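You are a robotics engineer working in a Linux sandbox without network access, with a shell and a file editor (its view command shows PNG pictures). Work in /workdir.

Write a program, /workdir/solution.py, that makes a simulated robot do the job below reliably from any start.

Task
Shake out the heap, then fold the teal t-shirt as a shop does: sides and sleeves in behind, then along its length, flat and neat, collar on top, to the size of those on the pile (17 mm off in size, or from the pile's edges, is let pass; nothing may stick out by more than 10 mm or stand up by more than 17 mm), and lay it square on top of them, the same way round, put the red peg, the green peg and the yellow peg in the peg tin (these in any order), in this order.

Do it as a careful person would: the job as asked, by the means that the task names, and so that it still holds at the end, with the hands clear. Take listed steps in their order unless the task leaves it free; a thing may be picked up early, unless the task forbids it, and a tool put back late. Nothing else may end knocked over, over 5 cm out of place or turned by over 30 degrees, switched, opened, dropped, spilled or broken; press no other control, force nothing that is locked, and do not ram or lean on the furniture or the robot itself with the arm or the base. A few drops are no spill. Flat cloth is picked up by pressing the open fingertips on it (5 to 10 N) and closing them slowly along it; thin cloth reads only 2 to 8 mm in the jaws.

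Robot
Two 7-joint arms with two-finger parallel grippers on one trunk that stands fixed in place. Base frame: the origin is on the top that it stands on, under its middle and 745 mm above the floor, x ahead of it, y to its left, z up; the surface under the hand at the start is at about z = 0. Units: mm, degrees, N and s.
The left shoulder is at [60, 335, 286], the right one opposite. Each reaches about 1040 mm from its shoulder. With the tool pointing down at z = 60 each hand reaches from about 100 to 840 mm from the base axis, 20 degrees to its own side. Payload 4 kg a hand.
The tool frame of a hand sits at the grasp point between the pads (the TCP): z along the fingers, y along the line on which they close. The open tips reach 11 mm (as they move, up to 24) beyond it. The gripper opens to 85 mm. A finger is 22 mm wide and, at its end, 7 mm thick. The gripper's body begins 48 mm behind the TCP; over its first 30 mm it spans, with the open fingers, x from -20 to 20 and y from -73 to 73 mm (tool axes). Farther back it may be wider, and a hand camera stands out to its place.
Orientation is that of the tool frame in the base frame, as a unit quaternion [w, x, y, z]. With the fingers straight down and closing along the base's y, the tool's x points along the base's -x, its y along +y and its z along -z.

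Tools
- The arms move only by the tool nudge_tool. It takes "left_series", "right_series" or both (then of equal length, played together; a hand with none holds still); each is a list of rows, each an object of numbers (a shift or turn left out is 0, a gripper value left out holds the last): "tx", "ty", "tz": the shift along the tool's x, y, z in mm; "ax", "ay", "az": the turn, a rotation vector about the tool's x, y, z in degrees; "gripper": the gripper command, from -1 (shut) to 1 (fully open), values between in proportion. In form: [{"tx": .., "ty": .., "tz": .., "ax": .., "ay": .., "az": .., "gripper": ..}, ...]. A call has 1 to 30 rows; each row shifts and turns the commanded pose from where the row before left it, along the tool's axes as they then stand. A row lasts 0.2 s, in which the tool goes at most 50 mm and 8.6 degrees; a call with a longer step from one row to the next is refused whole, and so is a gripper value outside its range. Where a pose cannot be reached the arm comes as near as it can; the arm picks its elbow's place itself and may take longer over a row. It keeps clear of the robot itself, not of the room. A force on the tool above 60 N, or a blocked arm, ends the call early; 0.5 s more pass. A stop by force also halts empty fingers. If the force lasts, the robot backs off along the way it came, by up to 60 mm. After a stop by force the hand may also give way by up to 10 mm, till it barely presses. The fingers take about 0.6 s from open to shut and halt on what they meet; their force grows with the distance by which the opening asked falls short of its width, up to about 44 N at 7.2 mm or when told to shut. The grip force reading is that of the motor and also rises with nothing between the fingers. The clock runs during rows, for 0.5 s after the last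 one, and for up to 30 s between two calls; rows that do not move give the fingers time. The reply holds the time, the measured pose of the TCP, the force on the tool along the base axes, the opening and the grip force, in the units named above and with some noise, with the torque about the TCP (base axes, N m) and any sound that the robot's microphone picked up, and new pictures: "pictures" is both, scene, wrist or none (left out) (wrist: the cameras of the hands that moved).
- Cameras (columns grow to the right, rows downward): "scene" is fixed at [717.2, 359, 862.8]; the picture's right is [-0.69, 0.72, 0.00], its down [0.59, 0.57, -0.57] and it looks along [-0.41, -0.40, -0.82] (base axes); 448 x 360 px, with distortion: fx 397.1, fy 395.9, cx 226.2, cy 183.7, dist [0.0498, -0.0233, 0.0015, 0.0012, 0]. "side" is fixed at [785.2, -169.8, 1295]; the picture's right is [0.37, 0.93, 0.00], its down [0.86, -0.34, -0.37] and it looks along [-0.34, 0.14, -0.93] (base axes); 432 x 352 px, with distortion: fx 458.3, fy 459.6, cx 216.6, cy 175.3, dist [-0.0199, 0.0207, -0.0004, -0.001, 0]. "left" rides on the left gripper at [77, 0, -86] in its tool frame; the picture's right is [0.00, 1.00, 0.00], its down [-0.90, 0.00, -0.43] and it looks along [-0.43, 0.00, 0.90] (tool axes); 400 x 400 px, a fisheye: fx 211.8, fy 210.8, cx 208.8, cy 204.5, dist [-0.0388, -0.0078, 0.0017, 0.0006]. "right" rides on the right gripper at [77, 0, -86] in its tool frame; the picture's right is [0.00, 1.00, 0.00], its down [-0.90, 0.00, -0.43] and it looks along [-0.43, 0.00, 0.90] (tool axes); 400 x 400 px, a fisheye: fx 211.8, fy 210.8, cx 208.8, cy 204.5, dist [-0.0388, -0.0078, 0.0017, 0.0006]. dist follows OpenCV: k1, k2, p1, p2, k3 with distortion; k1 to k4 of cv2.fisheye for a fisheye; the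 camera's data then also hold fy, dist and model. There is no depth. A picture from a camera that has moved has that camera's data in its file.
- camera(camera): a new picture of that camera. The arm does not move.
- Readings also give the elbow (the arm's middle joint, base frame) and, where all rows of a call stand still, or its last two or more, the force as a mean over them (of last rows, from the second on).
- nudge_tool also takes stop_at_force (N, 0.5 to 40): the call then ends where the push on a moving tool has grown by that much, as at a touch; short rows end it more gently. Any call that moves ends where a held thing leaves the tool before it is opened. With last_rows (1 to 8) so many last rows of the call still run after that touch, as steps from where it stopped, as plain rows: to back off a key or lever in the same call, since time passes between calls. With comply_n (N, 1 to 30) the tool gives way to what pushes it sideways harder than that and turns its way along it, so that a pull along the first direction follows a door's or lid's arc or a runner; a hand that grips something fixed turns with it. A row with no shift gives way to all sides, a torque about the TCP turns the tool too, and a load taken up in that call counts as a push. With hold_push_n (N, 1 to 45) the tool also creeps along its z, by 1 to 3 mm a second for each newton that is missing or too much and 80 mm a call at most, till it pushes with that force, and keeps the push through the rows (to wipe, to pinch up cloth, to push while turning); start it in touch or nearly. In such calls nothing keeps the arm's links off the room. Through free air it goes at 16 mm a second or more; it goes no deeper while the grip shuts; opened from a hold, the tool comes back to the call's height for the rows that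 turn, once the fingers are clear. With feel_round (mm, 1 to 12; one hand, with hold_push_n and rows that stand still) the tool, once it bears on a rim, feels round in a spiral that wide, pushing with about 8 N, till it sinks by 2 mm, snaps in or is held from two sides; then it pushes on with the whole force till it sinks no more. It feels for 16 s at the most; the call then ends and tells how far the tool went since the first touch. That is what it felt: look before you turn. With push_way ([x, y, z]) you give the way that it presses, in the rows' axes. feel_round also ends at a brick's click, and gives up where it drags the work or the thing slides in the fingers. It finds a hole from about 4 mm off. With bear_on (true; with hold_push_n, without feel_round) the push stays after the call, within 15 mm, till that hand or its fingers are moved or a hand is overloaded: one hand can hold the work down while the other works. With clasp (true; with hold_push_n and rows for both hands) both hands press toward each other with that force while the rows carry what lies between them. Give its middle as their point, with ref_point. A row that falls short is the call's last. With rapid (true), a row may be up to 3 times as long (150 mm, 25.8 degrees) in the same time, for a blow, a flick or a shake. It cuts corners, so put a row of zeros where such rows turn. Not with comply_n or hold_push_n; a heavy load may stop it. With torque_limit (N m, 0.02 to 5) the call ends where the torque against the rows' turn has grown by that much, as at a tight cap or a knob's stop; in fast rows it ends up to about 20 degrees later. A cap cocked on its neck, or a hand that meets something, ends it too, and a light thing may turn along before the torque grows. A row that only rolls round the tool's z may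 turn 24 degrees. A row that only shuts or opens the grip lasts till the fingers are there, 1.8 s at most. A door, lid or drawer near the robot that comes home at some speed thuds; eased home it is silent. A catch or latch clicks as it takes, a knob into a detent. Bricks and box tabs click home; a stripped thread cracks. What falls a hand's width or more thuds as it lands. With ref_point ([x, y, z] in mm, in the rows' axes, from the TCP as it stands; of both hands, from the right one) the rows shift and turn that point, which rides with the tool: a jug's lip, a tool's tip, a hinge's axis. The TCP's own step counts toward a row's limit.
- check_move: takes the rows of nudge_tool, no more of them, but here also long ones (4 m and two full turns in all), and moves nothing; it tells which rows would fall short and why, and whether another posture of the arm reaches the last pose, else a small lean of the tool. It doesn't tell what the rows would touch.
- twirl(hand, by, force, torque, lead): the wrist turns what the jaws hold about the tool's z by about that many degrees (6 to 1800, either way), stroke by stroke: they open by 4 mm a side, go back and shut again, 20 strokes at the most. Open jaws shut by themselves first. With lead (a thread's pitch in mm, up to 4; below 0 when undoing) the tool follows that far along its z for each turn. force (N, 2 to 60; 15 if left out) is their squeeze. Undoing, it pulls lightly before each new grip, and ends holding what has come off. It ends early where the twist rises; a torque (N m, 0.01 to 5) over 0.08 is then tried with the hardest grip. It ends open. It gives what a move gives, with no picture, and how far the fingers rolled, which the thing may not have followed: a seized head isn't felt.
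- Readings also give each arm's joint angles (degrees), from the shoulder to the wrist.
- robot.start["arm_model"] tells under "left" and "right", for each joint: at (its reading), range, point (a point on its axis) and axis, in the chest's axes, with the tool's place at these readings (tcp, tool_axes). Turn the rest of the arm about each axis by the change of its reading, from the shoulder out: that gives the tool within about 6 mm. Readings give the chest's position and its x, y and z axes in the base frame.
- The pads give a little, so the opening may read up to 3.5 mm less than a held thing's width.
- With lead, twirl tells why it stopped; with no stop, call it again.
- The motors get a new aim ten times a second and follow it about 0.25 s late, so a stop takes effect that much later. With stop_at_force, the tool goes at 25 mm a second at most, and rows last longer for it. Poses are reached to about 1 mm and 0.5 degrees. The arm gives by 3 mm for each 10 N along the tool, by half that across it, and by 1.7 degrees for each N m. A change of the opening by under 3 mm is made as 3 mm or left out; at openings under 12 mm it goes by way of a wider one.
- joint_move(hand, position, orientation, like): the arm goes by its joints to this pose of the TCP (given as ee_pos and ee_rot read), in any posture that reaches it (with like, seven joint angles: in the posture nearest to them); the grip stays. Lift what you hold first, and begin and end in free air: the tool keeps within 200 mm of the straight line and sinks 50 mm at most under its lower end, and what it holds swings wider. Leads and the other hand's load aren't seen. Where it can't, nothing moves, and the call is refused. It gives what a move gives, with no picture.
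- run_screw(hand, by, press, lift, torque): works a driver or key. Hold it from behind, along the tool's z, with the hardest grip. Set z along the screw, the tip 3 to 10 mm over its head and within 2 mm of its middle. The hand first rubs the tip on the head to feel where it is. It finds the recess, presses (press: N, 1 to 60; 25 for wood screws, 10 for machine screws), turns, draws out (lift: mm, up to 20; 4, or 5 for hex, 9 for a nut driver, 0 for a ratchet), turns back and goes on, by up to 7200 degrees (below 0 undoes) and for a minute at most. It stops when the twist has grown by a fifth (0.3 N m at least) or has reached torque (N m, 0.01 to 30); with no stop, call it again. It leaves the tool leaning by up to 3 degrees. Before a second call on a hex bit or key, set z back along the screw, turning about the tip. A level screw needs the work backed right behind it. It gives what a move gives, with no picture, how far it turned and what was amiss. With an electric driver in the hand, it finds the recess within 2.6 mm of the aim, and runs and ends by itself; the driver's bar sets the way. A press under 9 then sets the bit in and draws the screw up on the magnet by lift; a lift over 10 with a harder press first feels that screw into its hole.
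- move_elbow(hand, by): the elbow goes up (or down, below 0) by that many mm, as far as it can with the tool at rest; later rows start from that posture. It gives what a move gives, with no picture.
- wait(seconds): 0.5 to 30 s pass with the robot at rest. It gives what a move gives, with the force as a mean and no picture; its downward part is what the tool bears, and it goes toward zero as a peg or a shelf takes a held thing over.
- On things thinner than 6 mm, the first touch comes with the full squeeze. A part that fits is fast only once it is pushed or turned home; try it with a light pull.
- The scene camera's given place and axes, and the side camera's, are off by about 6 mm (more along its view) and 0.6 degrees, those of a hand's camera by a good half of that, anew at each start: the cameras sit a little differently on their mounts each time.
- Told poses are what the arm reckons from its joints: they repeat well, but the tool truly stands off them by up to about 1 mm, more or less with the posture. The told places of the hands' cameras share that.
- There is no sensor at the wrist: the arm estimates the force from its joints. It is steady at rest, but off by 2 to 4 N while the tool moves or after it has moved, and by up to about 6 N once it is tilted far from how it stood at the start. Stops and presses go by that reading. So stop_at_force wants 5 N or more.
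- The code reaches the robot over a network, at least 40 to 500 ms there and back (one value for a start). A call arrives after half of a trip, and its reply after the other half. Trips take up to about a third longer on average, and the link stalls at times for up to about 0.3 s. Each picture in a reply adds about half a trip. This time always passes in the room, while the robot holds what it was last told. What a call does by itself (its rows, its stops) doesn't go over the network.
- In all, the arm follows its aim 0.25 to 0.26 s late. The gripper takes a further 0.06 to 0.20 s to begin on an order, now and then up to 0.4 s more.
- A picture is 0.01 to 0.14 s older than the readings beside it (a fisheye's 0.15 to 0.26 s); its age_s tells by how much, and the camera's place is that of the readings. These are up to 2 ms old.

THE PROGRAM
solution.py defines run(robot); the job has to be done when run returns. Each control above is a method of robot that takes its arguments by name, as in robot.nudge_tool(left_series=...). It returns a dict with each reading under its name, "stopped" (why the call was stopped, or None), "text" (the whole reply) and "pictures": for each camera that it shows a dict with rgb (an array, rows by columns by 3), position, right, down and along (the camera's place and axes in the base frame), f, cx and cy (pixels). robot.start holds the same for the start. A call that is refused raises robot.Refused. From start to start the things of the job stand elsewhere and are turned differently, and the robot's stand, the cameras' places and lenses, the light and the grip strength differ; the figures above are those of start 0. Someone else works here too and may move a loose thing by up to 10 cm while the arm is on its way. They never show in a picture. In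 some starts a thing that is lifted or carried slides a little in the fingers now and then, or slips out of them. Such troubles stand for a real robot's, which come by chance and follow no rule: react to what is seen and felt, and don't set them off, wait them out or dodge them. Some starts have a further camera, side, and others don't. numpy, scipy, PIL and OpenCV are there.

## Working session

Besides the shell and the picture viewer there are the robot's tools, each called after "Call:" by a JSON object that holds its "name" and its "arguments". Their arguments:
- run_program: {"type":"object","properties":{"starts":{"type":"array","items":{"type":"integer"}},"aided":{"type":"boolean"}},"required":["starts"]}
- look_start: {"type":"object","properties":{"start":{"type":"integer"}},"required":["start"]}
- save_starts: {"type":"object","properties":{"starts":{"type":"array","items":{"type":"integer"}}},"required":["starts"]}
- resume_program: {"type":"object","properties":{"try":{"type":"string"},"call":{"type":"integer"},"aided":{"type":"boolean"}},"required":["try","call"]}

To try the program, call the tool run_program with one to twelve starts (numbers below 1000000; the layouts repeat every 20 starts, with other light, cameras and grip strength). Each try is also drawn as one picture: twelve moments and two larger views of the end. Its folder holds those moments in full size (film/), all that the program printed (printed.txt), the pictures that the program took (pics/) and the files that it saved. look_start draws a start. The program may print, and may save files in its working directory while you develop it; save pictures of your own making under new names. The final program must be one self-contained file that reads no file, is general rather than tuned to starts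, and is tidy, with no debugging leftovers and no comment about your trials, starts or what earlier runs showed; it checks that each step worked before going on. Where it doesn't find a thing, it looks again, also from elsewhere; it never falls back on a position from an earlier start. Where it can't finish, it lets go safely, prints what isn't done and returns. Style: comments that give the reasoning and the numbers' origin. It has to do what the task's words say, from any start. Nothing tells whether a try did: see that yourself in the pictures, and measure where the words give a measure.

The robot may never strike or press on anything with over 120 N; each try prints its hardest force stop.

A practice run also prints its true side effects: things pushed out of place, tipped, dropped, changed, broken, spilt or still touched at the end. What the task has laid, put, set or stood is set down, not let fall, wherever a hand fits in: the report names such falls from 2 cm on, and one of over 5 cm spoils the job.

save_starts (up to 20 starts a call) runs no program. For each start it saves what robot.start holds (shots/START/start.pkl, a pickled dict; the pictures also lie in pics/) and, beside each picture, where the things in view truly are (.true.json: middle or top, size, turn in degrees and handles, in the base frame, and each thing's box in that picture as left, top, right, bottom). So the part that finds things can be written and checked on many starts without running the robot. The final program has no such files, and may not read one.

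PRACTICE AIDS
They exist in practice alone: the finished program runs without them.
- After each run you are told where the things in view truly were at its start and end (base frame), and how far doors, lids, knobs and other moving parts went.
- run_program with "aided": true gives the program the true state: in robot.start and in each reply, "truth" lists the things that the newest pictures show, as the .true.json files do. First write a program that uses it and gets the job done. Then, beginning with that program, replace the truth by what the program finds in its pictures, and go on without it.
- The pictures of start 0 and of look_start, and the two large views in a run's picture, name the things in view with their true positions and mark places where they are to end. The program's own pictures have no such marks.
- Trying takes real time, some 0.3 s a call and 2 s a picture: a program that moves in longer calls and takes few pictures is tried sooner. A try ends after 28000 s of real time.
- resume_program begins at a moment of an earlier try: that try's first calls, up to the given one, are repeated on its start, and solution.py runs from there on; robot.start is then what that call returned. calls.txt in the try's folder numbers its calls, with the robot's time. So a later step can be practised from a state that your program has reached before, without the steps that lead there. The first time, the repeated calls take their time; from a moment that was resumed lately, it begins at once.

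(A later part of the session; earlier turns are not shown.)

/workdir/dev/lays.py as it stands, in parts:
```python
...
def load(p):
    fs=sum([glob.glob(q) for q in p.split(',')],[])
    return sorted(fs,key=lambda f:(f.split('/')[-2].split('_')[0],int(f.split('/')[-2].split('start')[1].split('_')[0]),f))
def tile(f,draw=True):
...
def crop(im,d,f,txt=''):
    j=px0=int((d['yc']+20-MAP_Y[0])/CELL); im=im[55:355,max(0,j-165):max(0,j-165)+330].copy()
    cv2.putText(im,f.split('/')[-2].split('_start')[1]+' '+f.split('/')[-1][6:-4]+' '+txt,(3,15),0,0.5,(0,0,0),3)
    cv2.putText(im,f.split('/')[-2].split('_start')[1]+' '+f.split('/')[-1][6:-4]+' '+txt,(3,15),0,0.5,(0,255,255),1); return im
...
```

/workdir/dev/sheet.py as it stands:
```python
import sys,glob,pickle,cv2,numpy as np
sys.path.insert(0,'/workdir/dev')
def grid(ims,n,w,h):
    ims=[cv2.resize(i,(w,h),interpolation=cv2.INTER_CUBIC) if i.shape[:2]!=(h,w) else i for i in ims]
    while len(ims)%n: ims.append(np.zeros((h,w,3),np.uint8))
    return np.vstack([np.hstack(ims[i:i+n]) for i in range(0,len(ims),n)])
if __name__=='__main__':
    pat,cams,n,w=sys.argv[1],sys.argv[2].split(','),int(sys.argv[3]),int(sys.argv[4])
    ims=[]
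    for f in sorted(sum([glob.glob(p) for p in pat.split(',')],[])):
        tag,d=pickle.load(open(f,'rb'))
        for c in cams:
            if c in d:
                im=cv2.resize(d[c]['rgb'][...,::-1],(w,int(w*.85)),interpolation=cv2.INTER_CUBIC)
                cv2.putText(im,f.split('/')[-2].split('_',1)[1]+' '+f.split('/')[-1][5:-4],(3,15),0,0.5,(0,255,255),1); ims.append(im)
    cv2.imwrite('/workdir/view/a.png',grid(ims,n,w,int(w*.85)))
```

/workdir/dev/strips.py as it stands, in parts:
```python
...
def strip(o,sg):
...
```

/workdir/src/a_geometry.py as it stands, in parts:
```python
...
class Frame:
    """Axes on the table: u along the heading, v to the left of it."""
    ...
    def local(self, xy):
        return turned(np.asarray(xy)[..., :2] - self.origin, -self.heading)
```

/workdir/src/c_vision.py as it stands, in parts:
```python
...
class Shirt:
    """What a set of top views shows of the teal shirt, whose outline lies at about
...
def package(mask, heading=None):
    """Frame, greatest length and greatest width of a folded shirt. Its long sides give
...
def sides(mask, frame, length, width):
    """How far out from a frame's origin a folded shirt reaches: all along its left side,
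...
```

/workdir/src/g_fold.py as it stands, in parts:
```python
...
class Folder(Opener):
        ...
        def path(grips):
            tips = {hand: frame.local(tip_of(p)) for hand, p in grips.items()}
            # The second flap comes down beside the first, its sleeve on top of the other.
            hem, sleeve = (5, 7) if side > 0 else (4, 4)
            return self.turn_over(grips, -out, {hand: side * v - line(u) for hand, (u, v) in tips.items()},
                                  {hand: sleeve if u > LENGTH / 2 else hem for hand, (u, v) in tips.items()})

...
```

View /workdir/view/a.png

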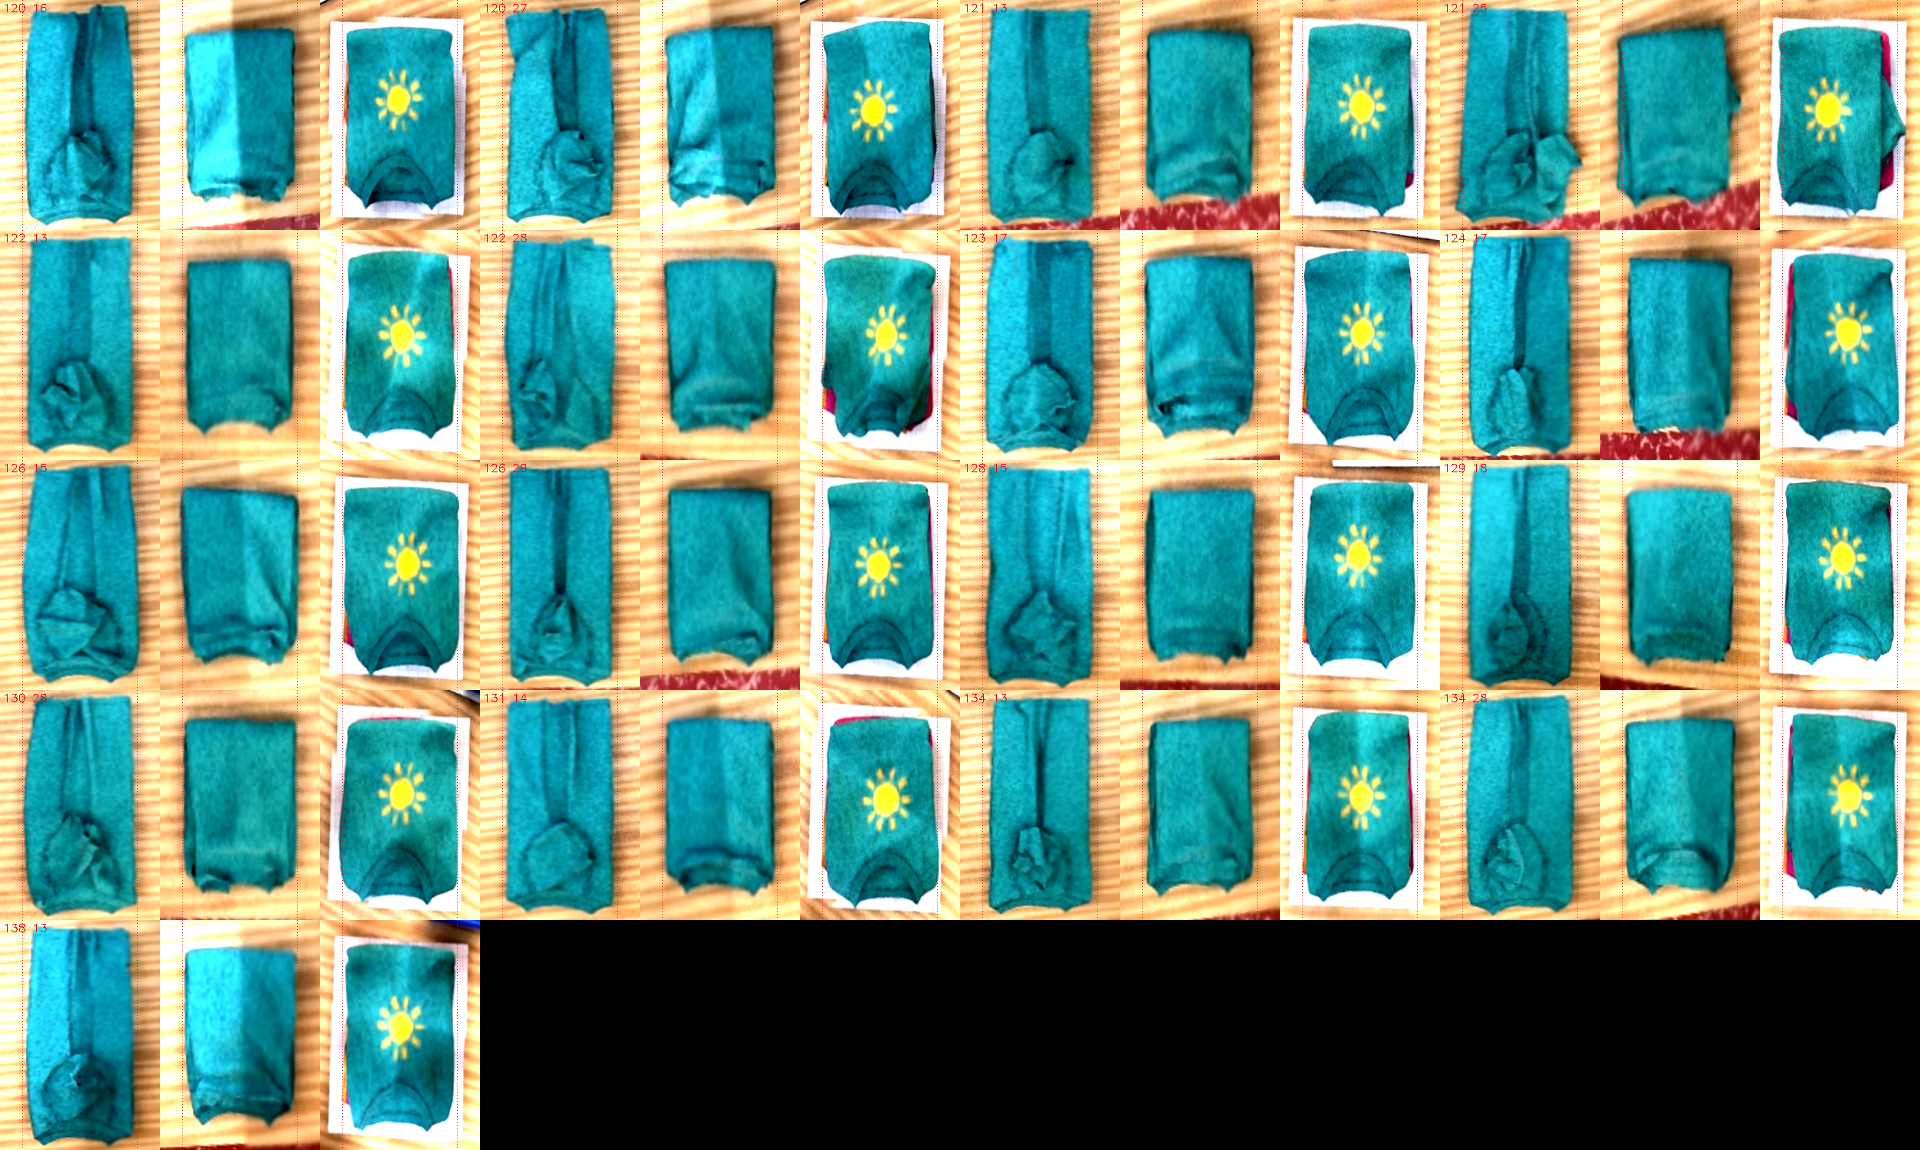

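```bash
cd /workdir; cat > /tmp/st3.py <<'E'
import sys
sys.path[:0]=['/workdir/dev']
from post import *
R=[]
for d in sorted(glob.glob('/workdir/runs/016_start*')):
    fs=sorted(glob.glob(d+'/snap_*.pkl')); s=d.split('start')[1]
    for i,f in enumerate(fs):
        if not f.endswith('_pile.pkl'): continue
        first=fs[i-1].endswith('foldlength.pkl'); last=i==len(fs)-1 or not fs[i+1].endswith('_pile.pkl')
        o=pickle.load(open(f,'rb'))
        P=o['pictures']; l0,w0,top=o['size']; pile=Frame(*o['F']); sh=Shirt(P,top+12,0.07); fr,l,w=package(sh.mask,pile.heading)
        e=sides(sh.mask,pile,l0,w0); dd=[a-b for a,b in zip(e,o['edges'])]
        r=[dd[0][0],dd[0][4],dd[0][9],dd[0][17],dd[1][0],dd[1][4],dd[1][9],dd[1][17],dd[2][0],dd[2][9],dd[2][17],dd[3][0],l-l0,w-w0,fr.heading-pile.heading,pile.heading]
        t=o['truth']['teal t-shirt']; k=o['truth']['folded pink t-shirt']; K=Frame(k['centre'][:2],k['yaw']-90)
        if first: R.append(r)
        print(f"{s} {f[-11:-9]} {'1' if first else ' '}{'e' if last else ' '}",' '.join(f'{x:4.0f}' for x in r),'| top',t['top_z'],'c',K.local(np.array(t['corners'])).round().astype(int).tolist() if last else '')
R=np.array(R); print('          L:collar..fold      R:collar..fold      fold R,mid,L   neck len  wid  turn head')
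print('median   ',' '.join(f'{x:4.1f}' for x in np.median(R,0))); print('std      ',' '.join(f'{x:4.1f}' for x in R.std(0)))
E
python3 /tmp/st3.py
```

```text
120 17 1    -8   -6   -7   -1   -4   -2   -1   -3   -3   -4   -4    2   -2   -8    0  -18 | top 90.0 c 
120 18  e  -10   -6   -6   -1   -3   -0    1   -1   -2   -4   -3    2   -2   -7    0  -18 | top 83.0 c [[100, -85], [99, 87], [-88, 85], [-96, -89]]
120 28 1e   -6   -6   -5    4   -8   -2   -5   -2    6    2   -6    1    2   -5    1  -17 | top 88.0 c [[110, -81], [96, 93], [-127, 64], [-96, -85]]
121 14 1    -2   -2   -4   -2  -11   -6   -8   -5   -2   -2   -2    4    0   -9   -1   -6 | top 89.0 c 
121 15      -0   -3   -1   -2   -3    2    0   -4    2   -2   -0   -3   -5    2    1   -6 | top 87.0 c 
121 16  e   -2   -2   -1   -2   -0    1    0   -4    2   -4   -1   -4   -6   -0    1   -6 | top 83.0 c [[110, -80], [105, 84], [-100, 84], [-94, -93]]
121 26 1     8   11    8   11  -27   -0   -2  -20   -6   -6   -4    3   -3   18   -0   -6 | top 88.0 c 
121 27  e   16   19   12    6  -19  -13    9  -24  -34   -6    5    5    7   27   -2   -6 | top 94.0 c [[46, -83], [111, 93], [-80, 105], [-93, -70]]
122 14 1    -3   -1   -0   -1   -4   -1   -5   -7    3    2   -0   -6   -3   -4    1   18 | top 90.0 c 
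122 15  e   -3   -1   -0   -1   -4   -1   -6   -7    2    1   -2   -2   -1   -4    1   18 | top 83.0 c [[-94, -92], [111, -75], [104, 87], [-113, 78]]
122 29 1   -18    4    1    5  -17  -12  -12    1   -5   -5   -3    0   -3    2    1   18 | top 95.0 c 
122 30  e  -16   -0   -1    2  -14   -5   -3    1   -2   -1    1    1    2   -3   -2   18 | top 91.0 c [[-79, -77], [102, -93], [107, 92], [-100, 65]]
123 18 1    -5   -2   -2    5   -6   -1   -6   -7    6    3    0    8    9   -4    2    6 | top 91.0 c 
123 19      -6   -4   -4    4   -4   -1   -2   -5    6    3   -2    8    9   -5    2    6 | top 86.0 c 
123 20      -5   -4   -2    4   -4   -1   -2   -4    6    3   -2    8    9   -4    2    6 | top 86.0 c 
123 21  e   -5   -4   -2    3   -3   -1   -2   -4    6    3   -2    8    9   -5    2    6 | top 85.0 c [[-98, -81], [111, -78], [101, 91], [-128, 48]]
124 18 1   -18   -2   -8  -12    4    4   -1   -3   -4   -3   -0   -3   -3    0    1  -16 | top 85.0 c 
124 19     -11   -5   -2  -10    7    6    3    1    2   -3   -0   -8   -7   -1    2  -16 | top 83.0 c 
124 20  e  -11   -6   -2  -10    6    5    3    1    2   -2   -1   -8   -8   -3    2  -16 | top 80.0 c [[110, -85], [105, 78], [-92, 79], [-84, -98]]
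126 16 1   -13    1    2    5    4    4    5    8   -4   -6   -4    7    2   10    3    5 | top 89.0 c 
126 17  e  -11   -1    2    6    4    4    4    8   -6   -7   -6    9    4    9    3    5 | top 81.0 c [[-106, -85], [101, -87], [100, 94], [-107, 71]]
126 30 1    -7   -2   -4   -2   -6   -6   -8   -8    1    1    1   -4   -3  -10    0    5 | top 88.0 c 
126 31  e   -9   -4   -5   -2   -6   -6   -8   -8   -0    1    0   -2   -1  -11    1    5 | top 83.0 c [[-100, -84], [107, -78], [108, 85], [-107, 79]]
128 16 1    -6   -0   -2   -6   -4   -0   -2    2    4    2   -0   -0    1   -4   -1    0 | top 88.0 c 
128 17  e   -4   -0   -2   -6   -6   -0   -2   -0    4    2   -0    2    3   -4   -1    0 | top 85.0 c [[113, -79], [102, 79], [-99, 81], [-92, -88]]
129 19 1   -12   -2   -2    0   -6   -4   -6   -8   -2   -0    2   -6   -4   -8    2   -1 | top 87.0 c 
129 20  e  -12   -2   -2    0   -6   -4   -6   -8   -2   -0   -0   -4   -3   -8    1   -1 | top 86.0 c [[-90, -85], [107, -77], [109, 88], [-106, 70]]
130 29 1     6    9    6   -0    2    3    1    1   -6  -10   -8    6   -2   11   -2   23 | top 89.0 c 
130 30  e    5    7    6   -0    1    2   -0    1   -7  -12   -9   10    2    7   -1   23 | top 83.0 c [[-103, -90], [97, -90], [99, 84], [-105, 84]]
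131 15 1    -4   -2   -1   -0    3    2   -3   -7   -2   -7  -11    2   -5   -0    2   29 | top 88.0 c 
131 16  e   -3    1    1    1    3    1   -5   -7   -3   -8  -12   11    2    1    2   29 | top 81.0 c [[-98, -97], [106, -77], [95, 86], [-110, 82]]
134 14 1    -6   -4   -6   -4  -12   -8  -10  -10    2    2    2    1    3  -14   -0   -2 | top 92.0 c 
134 15       2    2   -0   -8   -8   -4   -4   -6    8    4    8  -10    0   -3   -3   -2 | top 88.0 c 
134 16  e    4    2    2   -6   -8   -4   -4   -6    8    6   12   -9    2   -2   -3   -2 | top 82.0 c [[121, -80], [121, 71], [-92, 95], [-89, -84]]
134 29 1   -18   -6   -6  -10   -0    2   -0   -0   -6   -4    2   -4   -5   -5    0   -2 | top 93.0 c 
134 30      -4    2   -0  -10   -0    2   -0    2  -10   -6    4   -5   -7    3   -2   -2 | top 87.0 c 
134 31  e   -2    2   -0  -10   -0    2   -0    2   -8   -4    4   -3   -6    3   -2   -2 | top 82.0 c [[96, -91], [111, 75], [-88, 88], [-91, -94]]
138 14 1    -7   -3   -3    3   -6   -3   -4   -0   -4   -3   -1    1   -1   -5    1    9 | top 90.0 c 
138 15  e   -5   -3    1    4   -7   -6   -6   -0   -4   -3   -1    3    1   -5    0    9 | top 82.0 c [[-101, -82], [104, -84], [105, 89], [-116, 76]]
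          L:collar..fold      R:collar..fold      fold R,mid,L   neck len  wid  turn head
median    -6.4 -2.0 -2.0 -0.3 -5.6 -1.3 -3.7 -3.3 -2.4 -2.5 -0.6  1.1 -2.1 -3.9  0.5  0.0
std        7.2  4.8  4.2  5.5  7.8  4.2  4.0  6.0  4.1  3.8  3.5  4.1  3.6  8.1  1.2 13.3
```

```bash
cd /workdir; python3 - <<'E'
import glob,re
for f in sorted(glob.glob('runs/01[46]_start*/log.txt')):
    cur=None;o=[]
    for l in open(f):
        if l.startswith('== '): cur=l[3:].strip()
        if ' pinch n8' in l and cur in('hem_pass','shoulder_pass','fold_side'): o.append(cur[0]+'/'.join(re.findall(r' w([\d.]+)',l)))
    print(f.split('/')[1],' '.join(o))
E
cat > /tmp/s130.py <<'E'
import sys
sys.path[:0]=['/workdir/dev']
from lays import *
ims=[]
for g in sorted(glob.glob('/workdir/runs/016_start130/snap_*.pkl'))[4:26]:
    dd,sh,im,px=tile(g); ims.append(crop(im,dd,g)[:,10:320])
cv2.imwrite('/workdir/view/a.png',grid(ims,8,232,225))
E
python3 /tmp/s130.py
```

```text
014_start100 h2.4/2.4 h3.2/4.8 s2.9/2.4 f2.4/3.5 f3.2/3.2
014_start102 h3.1/4.9 s2.8/3.5 f2.1/3.5 f2.8/3.1
014_start103 h8.0/8.0 h2.8/2.8 h3.5/4.5 h3.5/2.8 s2.8/2.8 f3.2/4.8 f4.0/2.8
014_start105 h3.2/3.6 s2.5/2.5 f3.2/3.6 f3.6/2.5
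014_start106 h4.3/3.2 h2.9/2.9 h3.6/3.2 s4.0/2.5 h2.5/3.6 f2.5/3.6 f3.6/3.2
014_start107 h2.4/4.1 h3.2/2.7 s2.7/2.0 f2.4/3.6 f2.7/3.2
014_start108 h2.3/2.7 h3.4/3.0 s3.0/3.0 f3.4/3.0 f2.3/3.4
014_start109 h2.4/3.2 s3.5/2.4 f2.7/4.9 f2.4/2.4
014_start111 h2.4/2.4 h2.4/3.6 h3.6/3.2 s2.4/2.4 f2.8/2.8 f2.8/2.8
014_start113 h3.2/5.2 h6.8/2.8 s2.8/2.8 f2.5/2.8 f2.5/2.8 h2.8/2.8 h2.5/2.5 h5.2/2.0 h4.5/3.2 s2.8/4.5
014_start117 h2.5/4.4 s2.9/2.5 h2.1/3.6 s2.5/2.5 f3.2/2.5 f3.6/3.6
014_start118 h6.7/4.5 s3.2/6.1 f2.6/2.9 f2.6/2.9 h2.9/3.5 s3.2/2.6 f3.8/3.5 f3.5/2.6
016_start120 h3.2/3.2 h2.5/3.2 s2.9/2.5 f3.6/4.0 f3.2/2.9 s2.2/2.5 h3.2/3.2 s2.9/2.9 f2.9/3.2 f2.9/2.9
016_start121 h2.7/2.4 h3.6/3.2 f3.2/4.8 f3.6/4.1 s2.4/2.7 h2.0/2.4 s4.1/3.2 f3.6/3.2 f4.8/2.7
016_start122 h3.7/3.7 s3.2/3.2 f2.3/2.3 f2.8/2.3 s4.4/6.0 h2.8/6.4 s3.9/6.4 h2.8/5.5 f2.3/6.9 f3.7/4.4
016_start123 h2.2/3.0 h3.3/3.3 h3.3/3.7 h3.3/3.3 s3.7/3.7 f3.0/3.0 f3.0/3.0 s6.7/5.9 h3.0/3.7 s3.0/3.3
016_start124 h3.6/4.4 s2.4/2.8 h2.8/5.2 h2.8/3.6 h3.6/3.6 h4.0/4.4 f3.2/4.0 f3.2/3.2 s4.4/4.8 h2.8/2.4 h2.8/2.0 h2.8/2.4
016_start126 h2.8/4.0 h5.6/3.2 s2.8/2.4 f3.2/4.0 f2.4/3.2 s3.6/2.0 h3.6/2.8 s2.8/3.2 f3.2/3.2 f3.6/4.8
016_start128 h2.7/2.4 h6.5/3.2 h3.2/4.1 s3.6/2.7 f4.1/2.4 f2.4/2.4 s0.0/0.0 h2.4/2.4 h3.2/2.0 h2.4/2.7 h6.5/2.7 s2.7/2.4
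016_start129 h7.6/3.2 s2.8/3.7 f2.3/3.7 f3.2/3.2 s0.0/3.2 h2.8/8.1 h3.2/7.1 s2.8/2.3 f2.8/3.7 f3.9/3.7
016_start130 h2.2/2.2 h3.3/3.3 h2.2/3.0 h3.0/2.2 h3.0/1.9 h5.2/1.9 h3.3/2.2 h4.8/3.0 h4.1/2.2 h4.8/5.9 h2.2/2.2 h3.0/3.0 s3.0/2.2 f3.0/3.3 f2.2/3.0
016_start131 h2.5/2.8 h3.5/3.2 s2.5/2.8 f3.2/2.8 f3.2/2.5 s2.0/0.0 h2.8/4.0 s2.8/2.8 f3.2/4.0 f2.5/3.2
016_start134 h3.1/3.6 s2.9/2.4 f2.4/2.9 f3.6/2.4 s5.5/3.1 h3.1/2.4 s2.9/3.1 f3.6/3.6 f3.6/2.9
016_start138 h2.3/3.6 s2.6/3.3 f3.3/4.0 f3.3/3.3 s0.0/1.7 h5.3/5.3 h2.3/5.0 h2.6/5.0 h3.3/4.3 s2.6/6.3 f2.6/3.3 f2.6/2.3
```

View /workdir/view/a.png

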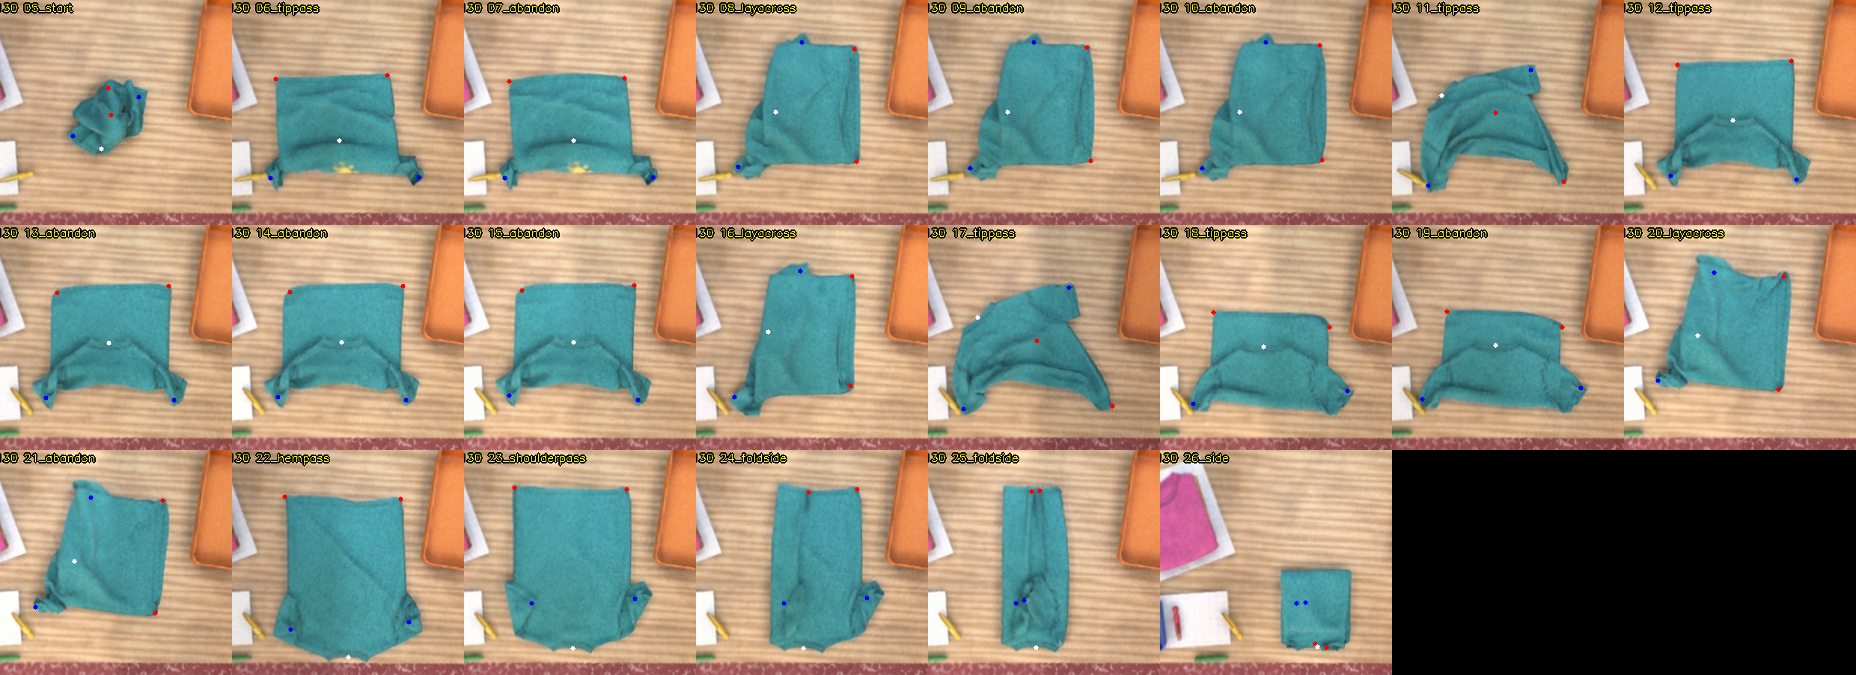

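```bash
cd /workdir; ls src dev old; wc -l src/*.py; grep -n "NARROWER\|TAPER" src/*.py; grep -n "least=" src/*.py; grep -n "def take_back" -A45 src/*.py
```

```text
dev:
alllays.py
build.sh
cam0.py
chain.py
close.py
ctx.sh
dark.py
dark2.py
e1.py
e10.py
e11.py
e12.py
e13.py
e2.py
e3.py
e4.py
e5.py
e6.py
e7.py
e8.py
e9.py
ed.py
fake.py
fin.py
fk2.py
harness.py
hmap.py
lays.py
ledge.py
lg.sh
lib0.py
meas.py
mont.py
post.py
reach.py
rows.py
seq.py
sheet.py
sm.sh
strips.py
xsec.py

old:
src_005
src_008
src_run010
src_run012
src_run013
src_run014
src_run015

src:
a_geometry.py
b_arms.py
c_vision.py
d_table.py
e_cloth.py
f_open.py
g_fold.py
h_pegs.py
i_job.py
  180 src/a_geometry.py
  184 src/b_arms.py
  369 src/c_vision.py
   62 src/d_table.py
  213 src/e_cloth.py
  274 src/f_open.py
  326 src/g_fold.py
  204 src/h_pegs.py
   48 src/i_job.py
 1860 total
src/g_fold.py:9:NARROWER = 4.0       # the side folds' lines, than the pile: the strip spreads when it is folded again
src/g_fold.py:10:TAPER = 9.0          # each of them, at the hem than at the sleeve, so that the lower half stays hidden
src/g_fold.py:161:            return (self.width - NARROWER) / 2 - TAPER * (1 - u / 340)
src/e_cloth.py:118:    def pinch(self, spots, then=0.0, pinned=1.0, least=0.8):
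src/f_open.py:128:        grips = self.pinch(held, then, pinned=0.5, least=2.3)
src/g_fold.py:229:    def take_back(self):
src/g_fold.py-230-        """Carry the folded shirt back to the lane, and let it fall open from its shoulders. The
src/g_fold.py-231-        flaps and the hem lie 20 mm and more in from their edge, beyond so small a pinch."""
src/g_fold.py-232-        goal = Frame(self.lane.at(LENGTH / 2 - 30, 0), self.lane.heading)
src/g_fold.py-233-        self.transfer(self.pile.heading, 1, PILE_TOP, goal, 0)
src/g_fold.py-234-        self.look(z=15)
src/g_fold.py-235-        self.shoulder_pass(self.end_spots(package(self.shirt.mask, goal.heading)[0], -1, 28, 7, 0.5))
src/g_fold.py-236-
src/g_fold.py-237-    def inspect(self):
src/g_fold.py-238-        """Measure the shirt on the pile by each of the task's terms (mm)."""
src/g_fold.py-239-        pictures = self.views_round(self.pile.origin)
src/g_fold.py-240-        # Against the white board, the middle of a blurred edge lies at a higher level than against wood.
src/g_fold.py-241-        shirt = self.shirt = Shirt(pictures, self.top + 12, 0.07)
src/g_fold.py-242-        if shirt.area < 0.6 * self.length * self.width or not shirt.chest_up:
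src/g_fold.py-243-            raise Trouble('the shirt does not lie on the pile with its chest up')
src/g_fold.py-244-        beyond = (abs(self.pile.local(MAP[pink(pictures, self.top)])) - [self.length / 2, self.width / 2]).max(1)
src/g_fold.py-245-        # 40 cells of pink, 1.6 cm2, more than 5 mm beyond where the pile was measured.
src/g_fold.py-246-        if ((beyond > 5) & (beyond < 40)).sum() > 40:
src/g_fold.py-247-            raise Trouble('the pile has moved')
src/g_fold.py-248-        frame, length, width = package(shirt.mask, self.pile.heading)
src/g_fold.py-249-        edges = sides(shirt.mask, self.pile, self.length, self.width)
src/g_fold.py-250-        self.surface = relief(pictures, shirt.mask, self.top)
src/g_fold.py-251-        heights = self.surface[:, 2]
src/g_fold.py-252-        juts = [side.max() - np.median(side) for side in sides(shirt.mask, frame, length, width)]
src/g_fold.py-253-        return {'size': max(abs(length - self.length), abs(width - self.width)),
src/g_fold.py-254-                'edges': max(abs(own - below).max() for own, below in zip(edges, self.edges)),
src/g_fold.py-255-                'sticks out': max(*juts, ledge(pictures, shirt, frame, self.top + THICK)),
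src/g_fold.py-256-                'stands up': np.percentile(heights, 99.5) - min(np.median(heights), self.top + THICK)}
src/g_fold.py-257-
src/g_fold.py-258-    def pat(self):
src/g_fold.py-259-        """Press the highest places down. The layers arch over the sleeves, and stay flat once pressed."""
src/g_fold.py-260-        points = self.surface
src/g_fold.py-261-        # Places 10 mm and more above the rest; the fingertips flatten about 32 mm round them.
src/g_fold.py-262-        level = min(np.median(points[:, 2]), self.top + THICK) + 10
src/g_fold.py-263-        for _ in range(5):
src/g_fold.py-264-            high = points[points[:, 2] >= max(level, points[:, 2].max() - 1), :2]
src/g_fold.py-265-            if not len(high):
src/g_fold.py-266-                break
src/g_fold.py-267-            xy = high[np.argmin(np.linalg.norm(high - np.median(high, axis=0), axis=1))]
src/g_fold.py-268-            points = points[np.linalg.norm(points[:, :2] - xy, axis=1) > 32]
src/g_fold.py-269-            above = tip_pose('right', xy, PILE_TOP + 48, self.pile.heading)
src/g_fold.py-270-            self.arms.move({'right': [(above, 20), (above, 20, 2)]})
src/g_fold.py-271-            # 12 N squeeze the folded shirt to about 9 mm.
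src/g_fold.py-272-            self.arms.move({'right': [shifted(above, dz=-41)]}, step=5, stop_at_force=12)
src/g_fold.py-273-            self.arms.move({'right': [above]})
src/g_fold.py-274-
```

```bash
cd /workdir; cat src/g_fold.py
```

```text
# ------------------------------------------------------------------ folding

PILE_TOP = 51.0      # two folded shirts on their board
THICK = 21.0         # each of them
RIM = 2.0            # of their outline lies in shade and is not seen as pink
LAYER = 3.2          # the height of one layer of cloth in a fold
NARROWER = 4.0       # the side folds' lines, than the pile: the strip spreads when it is folded again
TAPER = 9.0          # each of them, at the hem than at the sleeve, so that the lower half stays hidden
STATIONS = np.array([30, 90, 150, 210, 270, 330, 375])       # where the strip's width is measured
PATIENCE = 1800.0    # seconds, six attempts' worth, after which only one more is made

# The laid shirt springs back when it is let go, so the hands aim beyond its place (along it
# and to its left): by this much if they have taken its near end, and if its far end.
SPRING = {-1: (7, 2), 1: (12, -2)}

# What the task lets pass (mm).
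TOLERANCE = {'size': 17, 'edges': 17, 'sticks out': 10, 'stands up': 17}


def pink(pictures, top):
    """Cells of the colour of the pile's top shirt, at the height where that is widest."""
    cells = agreed([flatten(p, top - 16) for p in pictures], lambda rgb: coloured(rgb, 'pink'))
    return morph(cells, cv2.MORPH_OPEN, 3)


def top_shirt(pictures, top):
    """The pile's outline, or None. The red carpet can look pink too; the pile is
    the bluest patch that has about a folded shirt's 420 cm2, or half of that in view."""
    labels, count = ndimage.label(ndimage.binary_fill_holes(pink(pictures, top)))
    hues = [np.where(valid, hsv(rgb)[0], np.nan) for rgb, valid in (flatten(p, top - 16) for p in pictures)]
    patches = [labels == label for label in range(1, count + 1)]
    found = [(np.nanmedian([hue[patch] for hue in hues]), patch) for patch in patches
             if 20000 < patch.sum() * CELL ** 2 < 60000]
    hue, patch = min(found, key=lambda option: option[0], default=(360, None))
    return patch if hue < 339 else None


class Folder(Opener):
    """Folds the open shirt and lays it on the pile."""

    def __init__(self, robot):
        super().__init__(robot)
        self.pile = None                 # its frame, and below it what else find_pile measures
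        self.length = self.width = self.top = self.edges = None
        self.surface = None              # points on the top of the shirt that lies on it
        self.strictness = 1.0            # the share of the task's tolerances that is let pass
        self.last_attempt = False

    def again(self, step, *arguments):
        """A pinch that missed has spoilt nothing: look, and try once more."""
        for _ in range(2):
            try:
                return step(*arguments)
            except Missed as missed:
                print('Trying again:', missed)
                self.release()
                self.look(z=8)
        return step(*arguments)

    def views_round(self, xy):
        """Four views, each from above one quarter of the pile. Each sees the edges
        next to it nearly end on, and together they tell heights."""
        self.park('left')
        return [self.view_from_above(xy + offset, 230) for offset in ((65, 60), (-45, 60), (-45, -60), (65, -60))]

    def find_pile(self):
        """Measure the pile's top shirt: its frame (u from the collar to the fold), size and height."""
        for y in (-200, -400, 200):
            self.look(y)
            mask = top_shirt(self.pictures, PILE_TOP)
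            if mask is not None:
                pictures = self.views_round(MAP[mask].mean(0))
                mask = top_shirt(pictures, PILE_TOP)
            if mask is not None:
                break
        else:
            raise Trouble('the pile was not found')
        # This height carries the camera's own error, which then drops out of the sizes.
        self.top = np.percentile(relief(pictures, mask, PILE_TOP - THICK)[:, 2], 96)
        mask = ndimage.binary_fill_holes(largest(pink(pictures, self.top) & morph(mask, cv2.MORPH_DILATE, 12)))
        self.pile, length, width = package(mask)
        self.length, self.width = length + 2 * RIM, width + 2 * RIM
        self.edges = [side + RIM for side in sides(mask, self.pile, self.length, self.width)]

    def turn_over(self, grips, across, radii, layers):
        """Poses that carry the pinched edge to its mirror place beyond the fold.

        across is the way from the edge to the fold and on, radii the cloth between
        each hand and the fold, layers how many will then lie under its fingertips.
        """
        path = []
        for angle in np.arange(22.5, 181, 22.5):
            c, s = way(angle)
            poses = {}
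            for hand, p in grips.items():
                # Under the circle round the fold, so that the cloth never pulls; but near it
                # on the way down, for a slack belly would sweep up what lies there.
                rise = 0.85 * radii[hand] * s
                if angle < 90:
                    rise = min(rise, 0.8 * radii[hand] * (1 - c) + 30 * s)
                poses[hand] = tip_pose(hand, tip_of(p)[:2] + across * radii[hand] * (1 - c),
                                       rise + LAYER * layers[hand] * angle / 180, p[3], p[4:] - across * angle / 18)
            path.append(poses)
        return path

    def side_spots(self, frame, side):
        """Ways to take a side, best first: by the hem and on the sleeve, where they
        lie farthest out. Turned a little, the hand by the hem can lean to reach farther."""
        out = way(frame.heading + 90 * side)

        def best(places):
            options = []
            for u, extra in places:
                edge = self.shirt.edge(frame.at(u, 0), out)
                for bite in (9, 15, 21, 27, 33):
                    spot = Spot(frame.at(u, side * (edge - bite)), bearing(out))
                    options.append((20 * self.table.cramped(spot) + bite + extra - 0.3 * edge, spot))
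            return min(options, key=lambda option: option[0])[1]

        # The sleeves reach out between 280 and 370 mm from the hem.
        far = best([(u, 0.15 * abs(u - 340)) for u in range(280, 371, 10)])
        near = best([(22, 0), (34, 6), (50, 20)])
        if max(self.table.walled(near), self.table.walled(far)) > 4:
            raise Trouble('there is no room for a hand beside the shirt')
        options = []
        for freedom, order in itertools.product((0, 45), (HANDS, HANDS[::-1])):
            spots = dict(zip(order, (Spot(near.xy, near.outward, freedom=freedom), far)))
            options.append((pinch_poses(spots)[0] + freedom + 10 * (order[0] == HANDS[side < 0]), spots))
        return [spots for _, spots in sorted(options, key=lambda option: option[0])]

    def fold_side(self, frame, side, line):
        """Fold one side over; line(u) is how far from the middle the fold is to lie."""
        out = way(frame.heading + 90 * side)

        def path(grips):
            tips = {hand: frame.local(tip_of(p)) for hand, p in grips.items()}
            # The second flap comes down beside the first, its sleeve on top of the other.
            hem, sleeve = (5, 7) if side > 0 else (4, 4)
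            return self.turn_over(grips, -out, {hand: side * v - line(u) for hand, (u, v) in tips.items()},
                                  {hand: sleeve if u > LENGTH / 2 else hem for hand, (u, v) in tips.items()})

        for spots in self.side_spots(frame, side):
            poses = pinch_poses(spots)[1]
            legs = together(approach(poses) + path(poses))
            if self.arms.reaches({hand: leg + list(wiped(hand, leg[-1], -40 * out)) for hand, leg in legs.items()}):
                break
        else:
            raise Trouble('a side of the shirt is out of reach')
        self.carry(path(self.pinch(spots)), step=30)
        self.check_grip()
        self.release(opening=30, wipe=-40 * out)

    def strip_edges(self, frame, side):
        return np.array([self.shirt.edge(frame.at(u, 0), way(frame.heading + 90 * side)) for u in STATIONS])

    def fold_sides(self, frame):
        """The second fold makes up for where the first one came to lie."""
        def half(u):
            return (self.width - NARROWER) / 2 - TAPER * (1 - u / 340)

        self.again(self.fold_side, frame, -1, half)
        self.look(z=6)
        done = np.poly1d(np.polyfit(STATIONS, self.strip_edges(frame, -1), 1))
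        self.again(self.fold_side, frame, 1, lambda u: half(u) + np.clip(half(u) - 3 - done(u), -12, 12))
        self.look(z=8)
        widths = self.strip_edges(frame, 1) + self.strip_edges(frame, -1) - self.width
        # A strip that is too narrow spreads again by up to 10 mm when it hangs.
        self.demand({'size': max(widths.max(), -widths[4:].mean() - 10)})

    def end_spots(self, frame, end, opening, bite, floor):
        """The two corners at the far (1) or near (-1) end of the strip or the
        folded shirt, 71 mm to either side, where the flaps lie. The cameras face apart."""
        out = end * way(frame.heading)
        spots = {}
        for hand in HANDS:
            start = frame.at(0, SIDE[hand] * 71)
            spots[hand] = Spot(start + (self.shirt.edge(start, out) - bite) * out, bearing(out), opening, 30, floor,
                               camera=frame.heading + 90 * SIDE[hand])
        return spots

    def fold_length(self, heading):
        """Bring the hem over the sleeves, which keeps them in. The chest is still underneath."""
        frame, length, _ = package(self.shirt.mask, heading)
        out = way(frame.heading)
        grips = self.pinch(self.end_spots(frame, -1, 40, 9, 1.0))
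        line = length / 2 - self.length
        radii = {hand: line - frame.local(tip_of(p))[0] for hand, p in grips.items()}
        self.carry(self.turn_over(grips, out, radii, dict.fromkeys(HANDS, 8)), step=30)
        self.check_grip()
        self.release(opening=30, wipe=45 * out)

    def transfer(self, heading, end, floor, goal, top):
        """Take the folded shirt by its fold, peel it up off the floor, and lay it collar first in the goal's
        frame, on that top. The face that hangs towards the robot comes to lie uppermost: so it is
        turned over if the fold is its near end (-1), and not if that is its far end (1)."""
        frame, length, _ = package(self.shirt.mask, heading)
        # The outer finger stands 12 mm beyond the fold, so that all layers come.
        grips = self.pinch(self.end_spots(frame, end, 56, 16, floor + 3), goal.heading - frame.heading)
        tips = {hand: frame.local(tip_of(p)) * [end, 1] for hand, p in grips.items()}
        held = np.mean([u for u, _ in tips.values()])
        hang = length - 36

        def over(place, u, z):
            # The wrists stay out beyond x = 330, else the left arm would meet the right shoulder.
            lean = np.degrees(np.arcsin(np.clip(330 - place.at(u, 0)[0], 0, 200) / 334))
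            # If the fold is askew, so are the hands, and the shirt's sides hang plumb and lie square.
            c, s = way(np.interp(z, [PILE_TOP + 40, hang + PILE_TOP], [0, 90]))
            c *= end if place is frame else 1
            return {hand: tip_pose(hand, place.at(u + c * (along - held), aside), z + s * (along - held),
                                   grips[hand][3] + place.heading - frame.heading,
                                   -SIDE[hand] * 6 * way(place.heading + 90) - lean * way(place.heading))
                    for hand, (along, aside) in tips.items()}

        aim = Frame(goal.at(*SPRING[end]), goal.heading)
        # The collar comes down well short of its place and is dragged there, which keeps the layers taut.
        first = -self.length / 2 - 27
        clear = hang + PILE_TOP + 50
        peeled = end * (held - 0.7 * hang)
        self.carry([over(frame, end * (held - 25), floor + 50), over(frame, peeled, floor + hang + 10),
                    over(frame, peeled, clear), over(aim, first, clear)], step=35)
        self.check_grip()
        self.carry([over(aim, first, top + hang + 15), over(aim, first + 70, top + hang - 30),
                    over(aim, held - 30, top + 40), over(aim, held, top + 14)], step=25)
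        self.check_grip()
        self.release(opening=40, wipe=40 * way(aim.heading))

    def take_back(self):
        """Carry the folded shirt back to the lane, and let it fall open from its shoulders. The
        flaps and the hem lie 20 mm and more in from their edge, beyond so small a pinch."""
        goal = Frame(self.lane.at(LENGTH / 2 - 30, 0), self.lane.heading)
        self.transfer(self.pile.heading, 1, PILE_TOP, goal, 0)
        self.look(z=15)
        self.shoulder_pass(self.end_spots(package(self.shirt.mask, goal.heading)[0], -1, 28, 7, 0.5))

    def inspect(self):
        """Measure the shirt on the pile by each of the task's terms (mm)."""
        pictures = self.views_round(self.pile.origin)
        # Against the white board, the middle of a blurred edge lies at a higher level than against wood.
        shirt = self.shirt = Shirt(pictures, self.top + 12, 0.07)
        if shirt.area < 0.6 * self.length * self.width or not shirt.chest_up:
            raise Trouble('the shirt does not lie on the pile with its chest up')
        beyond = (abs(self.pile.local(MAP[pink(pictures, self.top)])) - [self.length / 2, self.width / 2]).max(1)
        # 40 cells of pink, 1.6 cm2, more than 5 mm beyond where the pile was measured.
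        if ((beyond > 5) & (beyond < 40)).sum() > 40:
            raise Trouble('the pile has moved')
        frame, length, width = package(shirt.mask, self.pile.heading)
        edges = sides(shirt.mask, self.pile, self.length, self.width)
        self.surface = relief(pictures, shirt.mask, self.top)
        heights = self.surface[:, 2]
        juts = [side.max() - np.median(side) for side in sides(shirt.mask, frame, length, width)]
        return {'size': max(abs(length - self.length), abs(width - self.width)),
                'edges': max(abs(own - below).max() for own, below in zip(edges, self.edges)),
                'sticks out': max(*juts, ledge(pictures, shirt, frame, self.top + THICK)),
                'stands up': np.percentile(heights, 99.5) - min(np.median(heights), self.top + THICK)}

    def pat(self):
        """Press the highest places down. The layers arch over the sleeves, and stay flat once pressed."""
        points = self.surface
        # Places 10 mm and more above the rest; the fingertips flatten about 32 mm round them.
        level = min(np.median(points[:, 2]), self.top + THICK) + 10
        for _ in range(5):
            high = points[points[:, 2] >= max(level, points[:, 2].max() - 1), :2]
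            if not len(high):
                break
            xy = high[np.argmin(np.linalg.norm(high - np.median(high, axis=0), axis=1))]
            points = points[np.linalg.norm(points[:, :2] - xy, axis=1) > 32]
            above = tip_pose('right', xy, PILE_TOP + 48, self.pile.heading)
            self.arms.move({'right': [(above, 20), (above, 20, 2)]})
            # 12 N squeeze the folded shirt to about 9 mm.
            self.arms.move({'right': [shifted(above, dz=-41)]}, step=5, stop_at_force=12)
            self.arms.move({'right': [above]})

    def amiss(self, faults):
        return [name for name, fault in faults.items() if fault > self.strictness * TOLERANCE[name]]

    def demand(self, faults):
        if self.amiss(faults) and not self.last_attempt:
            raise Trouble('the fold is amiss in its %s' % ', '.join(self.amiss(faults)))

    def accept(self, faults):
        report = ', '.join('%s %.0f mm' % fault for fault in faults.items())
        if self.amiss(faults):
            raise Untidy('the shirt on the pile is amiss: ' + report)
        print('The shirt lies on the pile:', report)

    def fold_and_lay(self):
        frame = self.open_shirt()
        self.fold_sides(frame)
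        self.again(self.fold_length, frame.heading)
        # The pile may have been moved meanwhile.
        self.find_pile()
        self.look(z=15)
        # The fold is still a loose roll, which gives 6 to 18 mm of length when the shirt hangs by it.
        self.demand({'size': abs(package(self.shirt.mask, frame.heading)[1] + 12 - self.length) - 6})
        self.again(self.transfer, frame.heading, -1, 0, self.pile, PILE_TOP)
        faults = self.inspect()
        # Each time it hangs, the flaps slide out by about 10 mm; a third time would spoil its size.
        if set(self.amiss(faults)) - {'stands up'}:
            self.transfer(self.pile.heading, 1, PILE_TOP, self.pile, PILE_TOP)
            faults = self.inspect()
        # Patting costs nothing, so it begins well under the 17 mm that are let pass.
        for limit in (11, 13, 13):
            if faults['stands up'] > limit and set(self.amiss(faults)) <= {'stands up'}:
                self.pat()
                faults = self.inspect()
        self.accept(faults)

    def stack_shirt(self):
        """A fold that comes out badly is shaken out and made anew. The first
        attempts keep a margin to the task's limits, for the error of measuring."""
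        self.find_pile()
        for self.strictness in (0.8, 0.87, 0.94, 1.0, 1.0):
            try:
                return self.fold_and_lay()
            except Trouble as trouble:
                print('Folding anew:', trouble)
                if isinstance(trouble, Untidy):
                    with suppress(Trouble):
                        self.take_back()
                self.abandon()
            if self.arms.read['clock'] > PATIENCE:
                break
        self.strictness, self.last_attempt = 1.0, True
        self.fold_and_lay()
```

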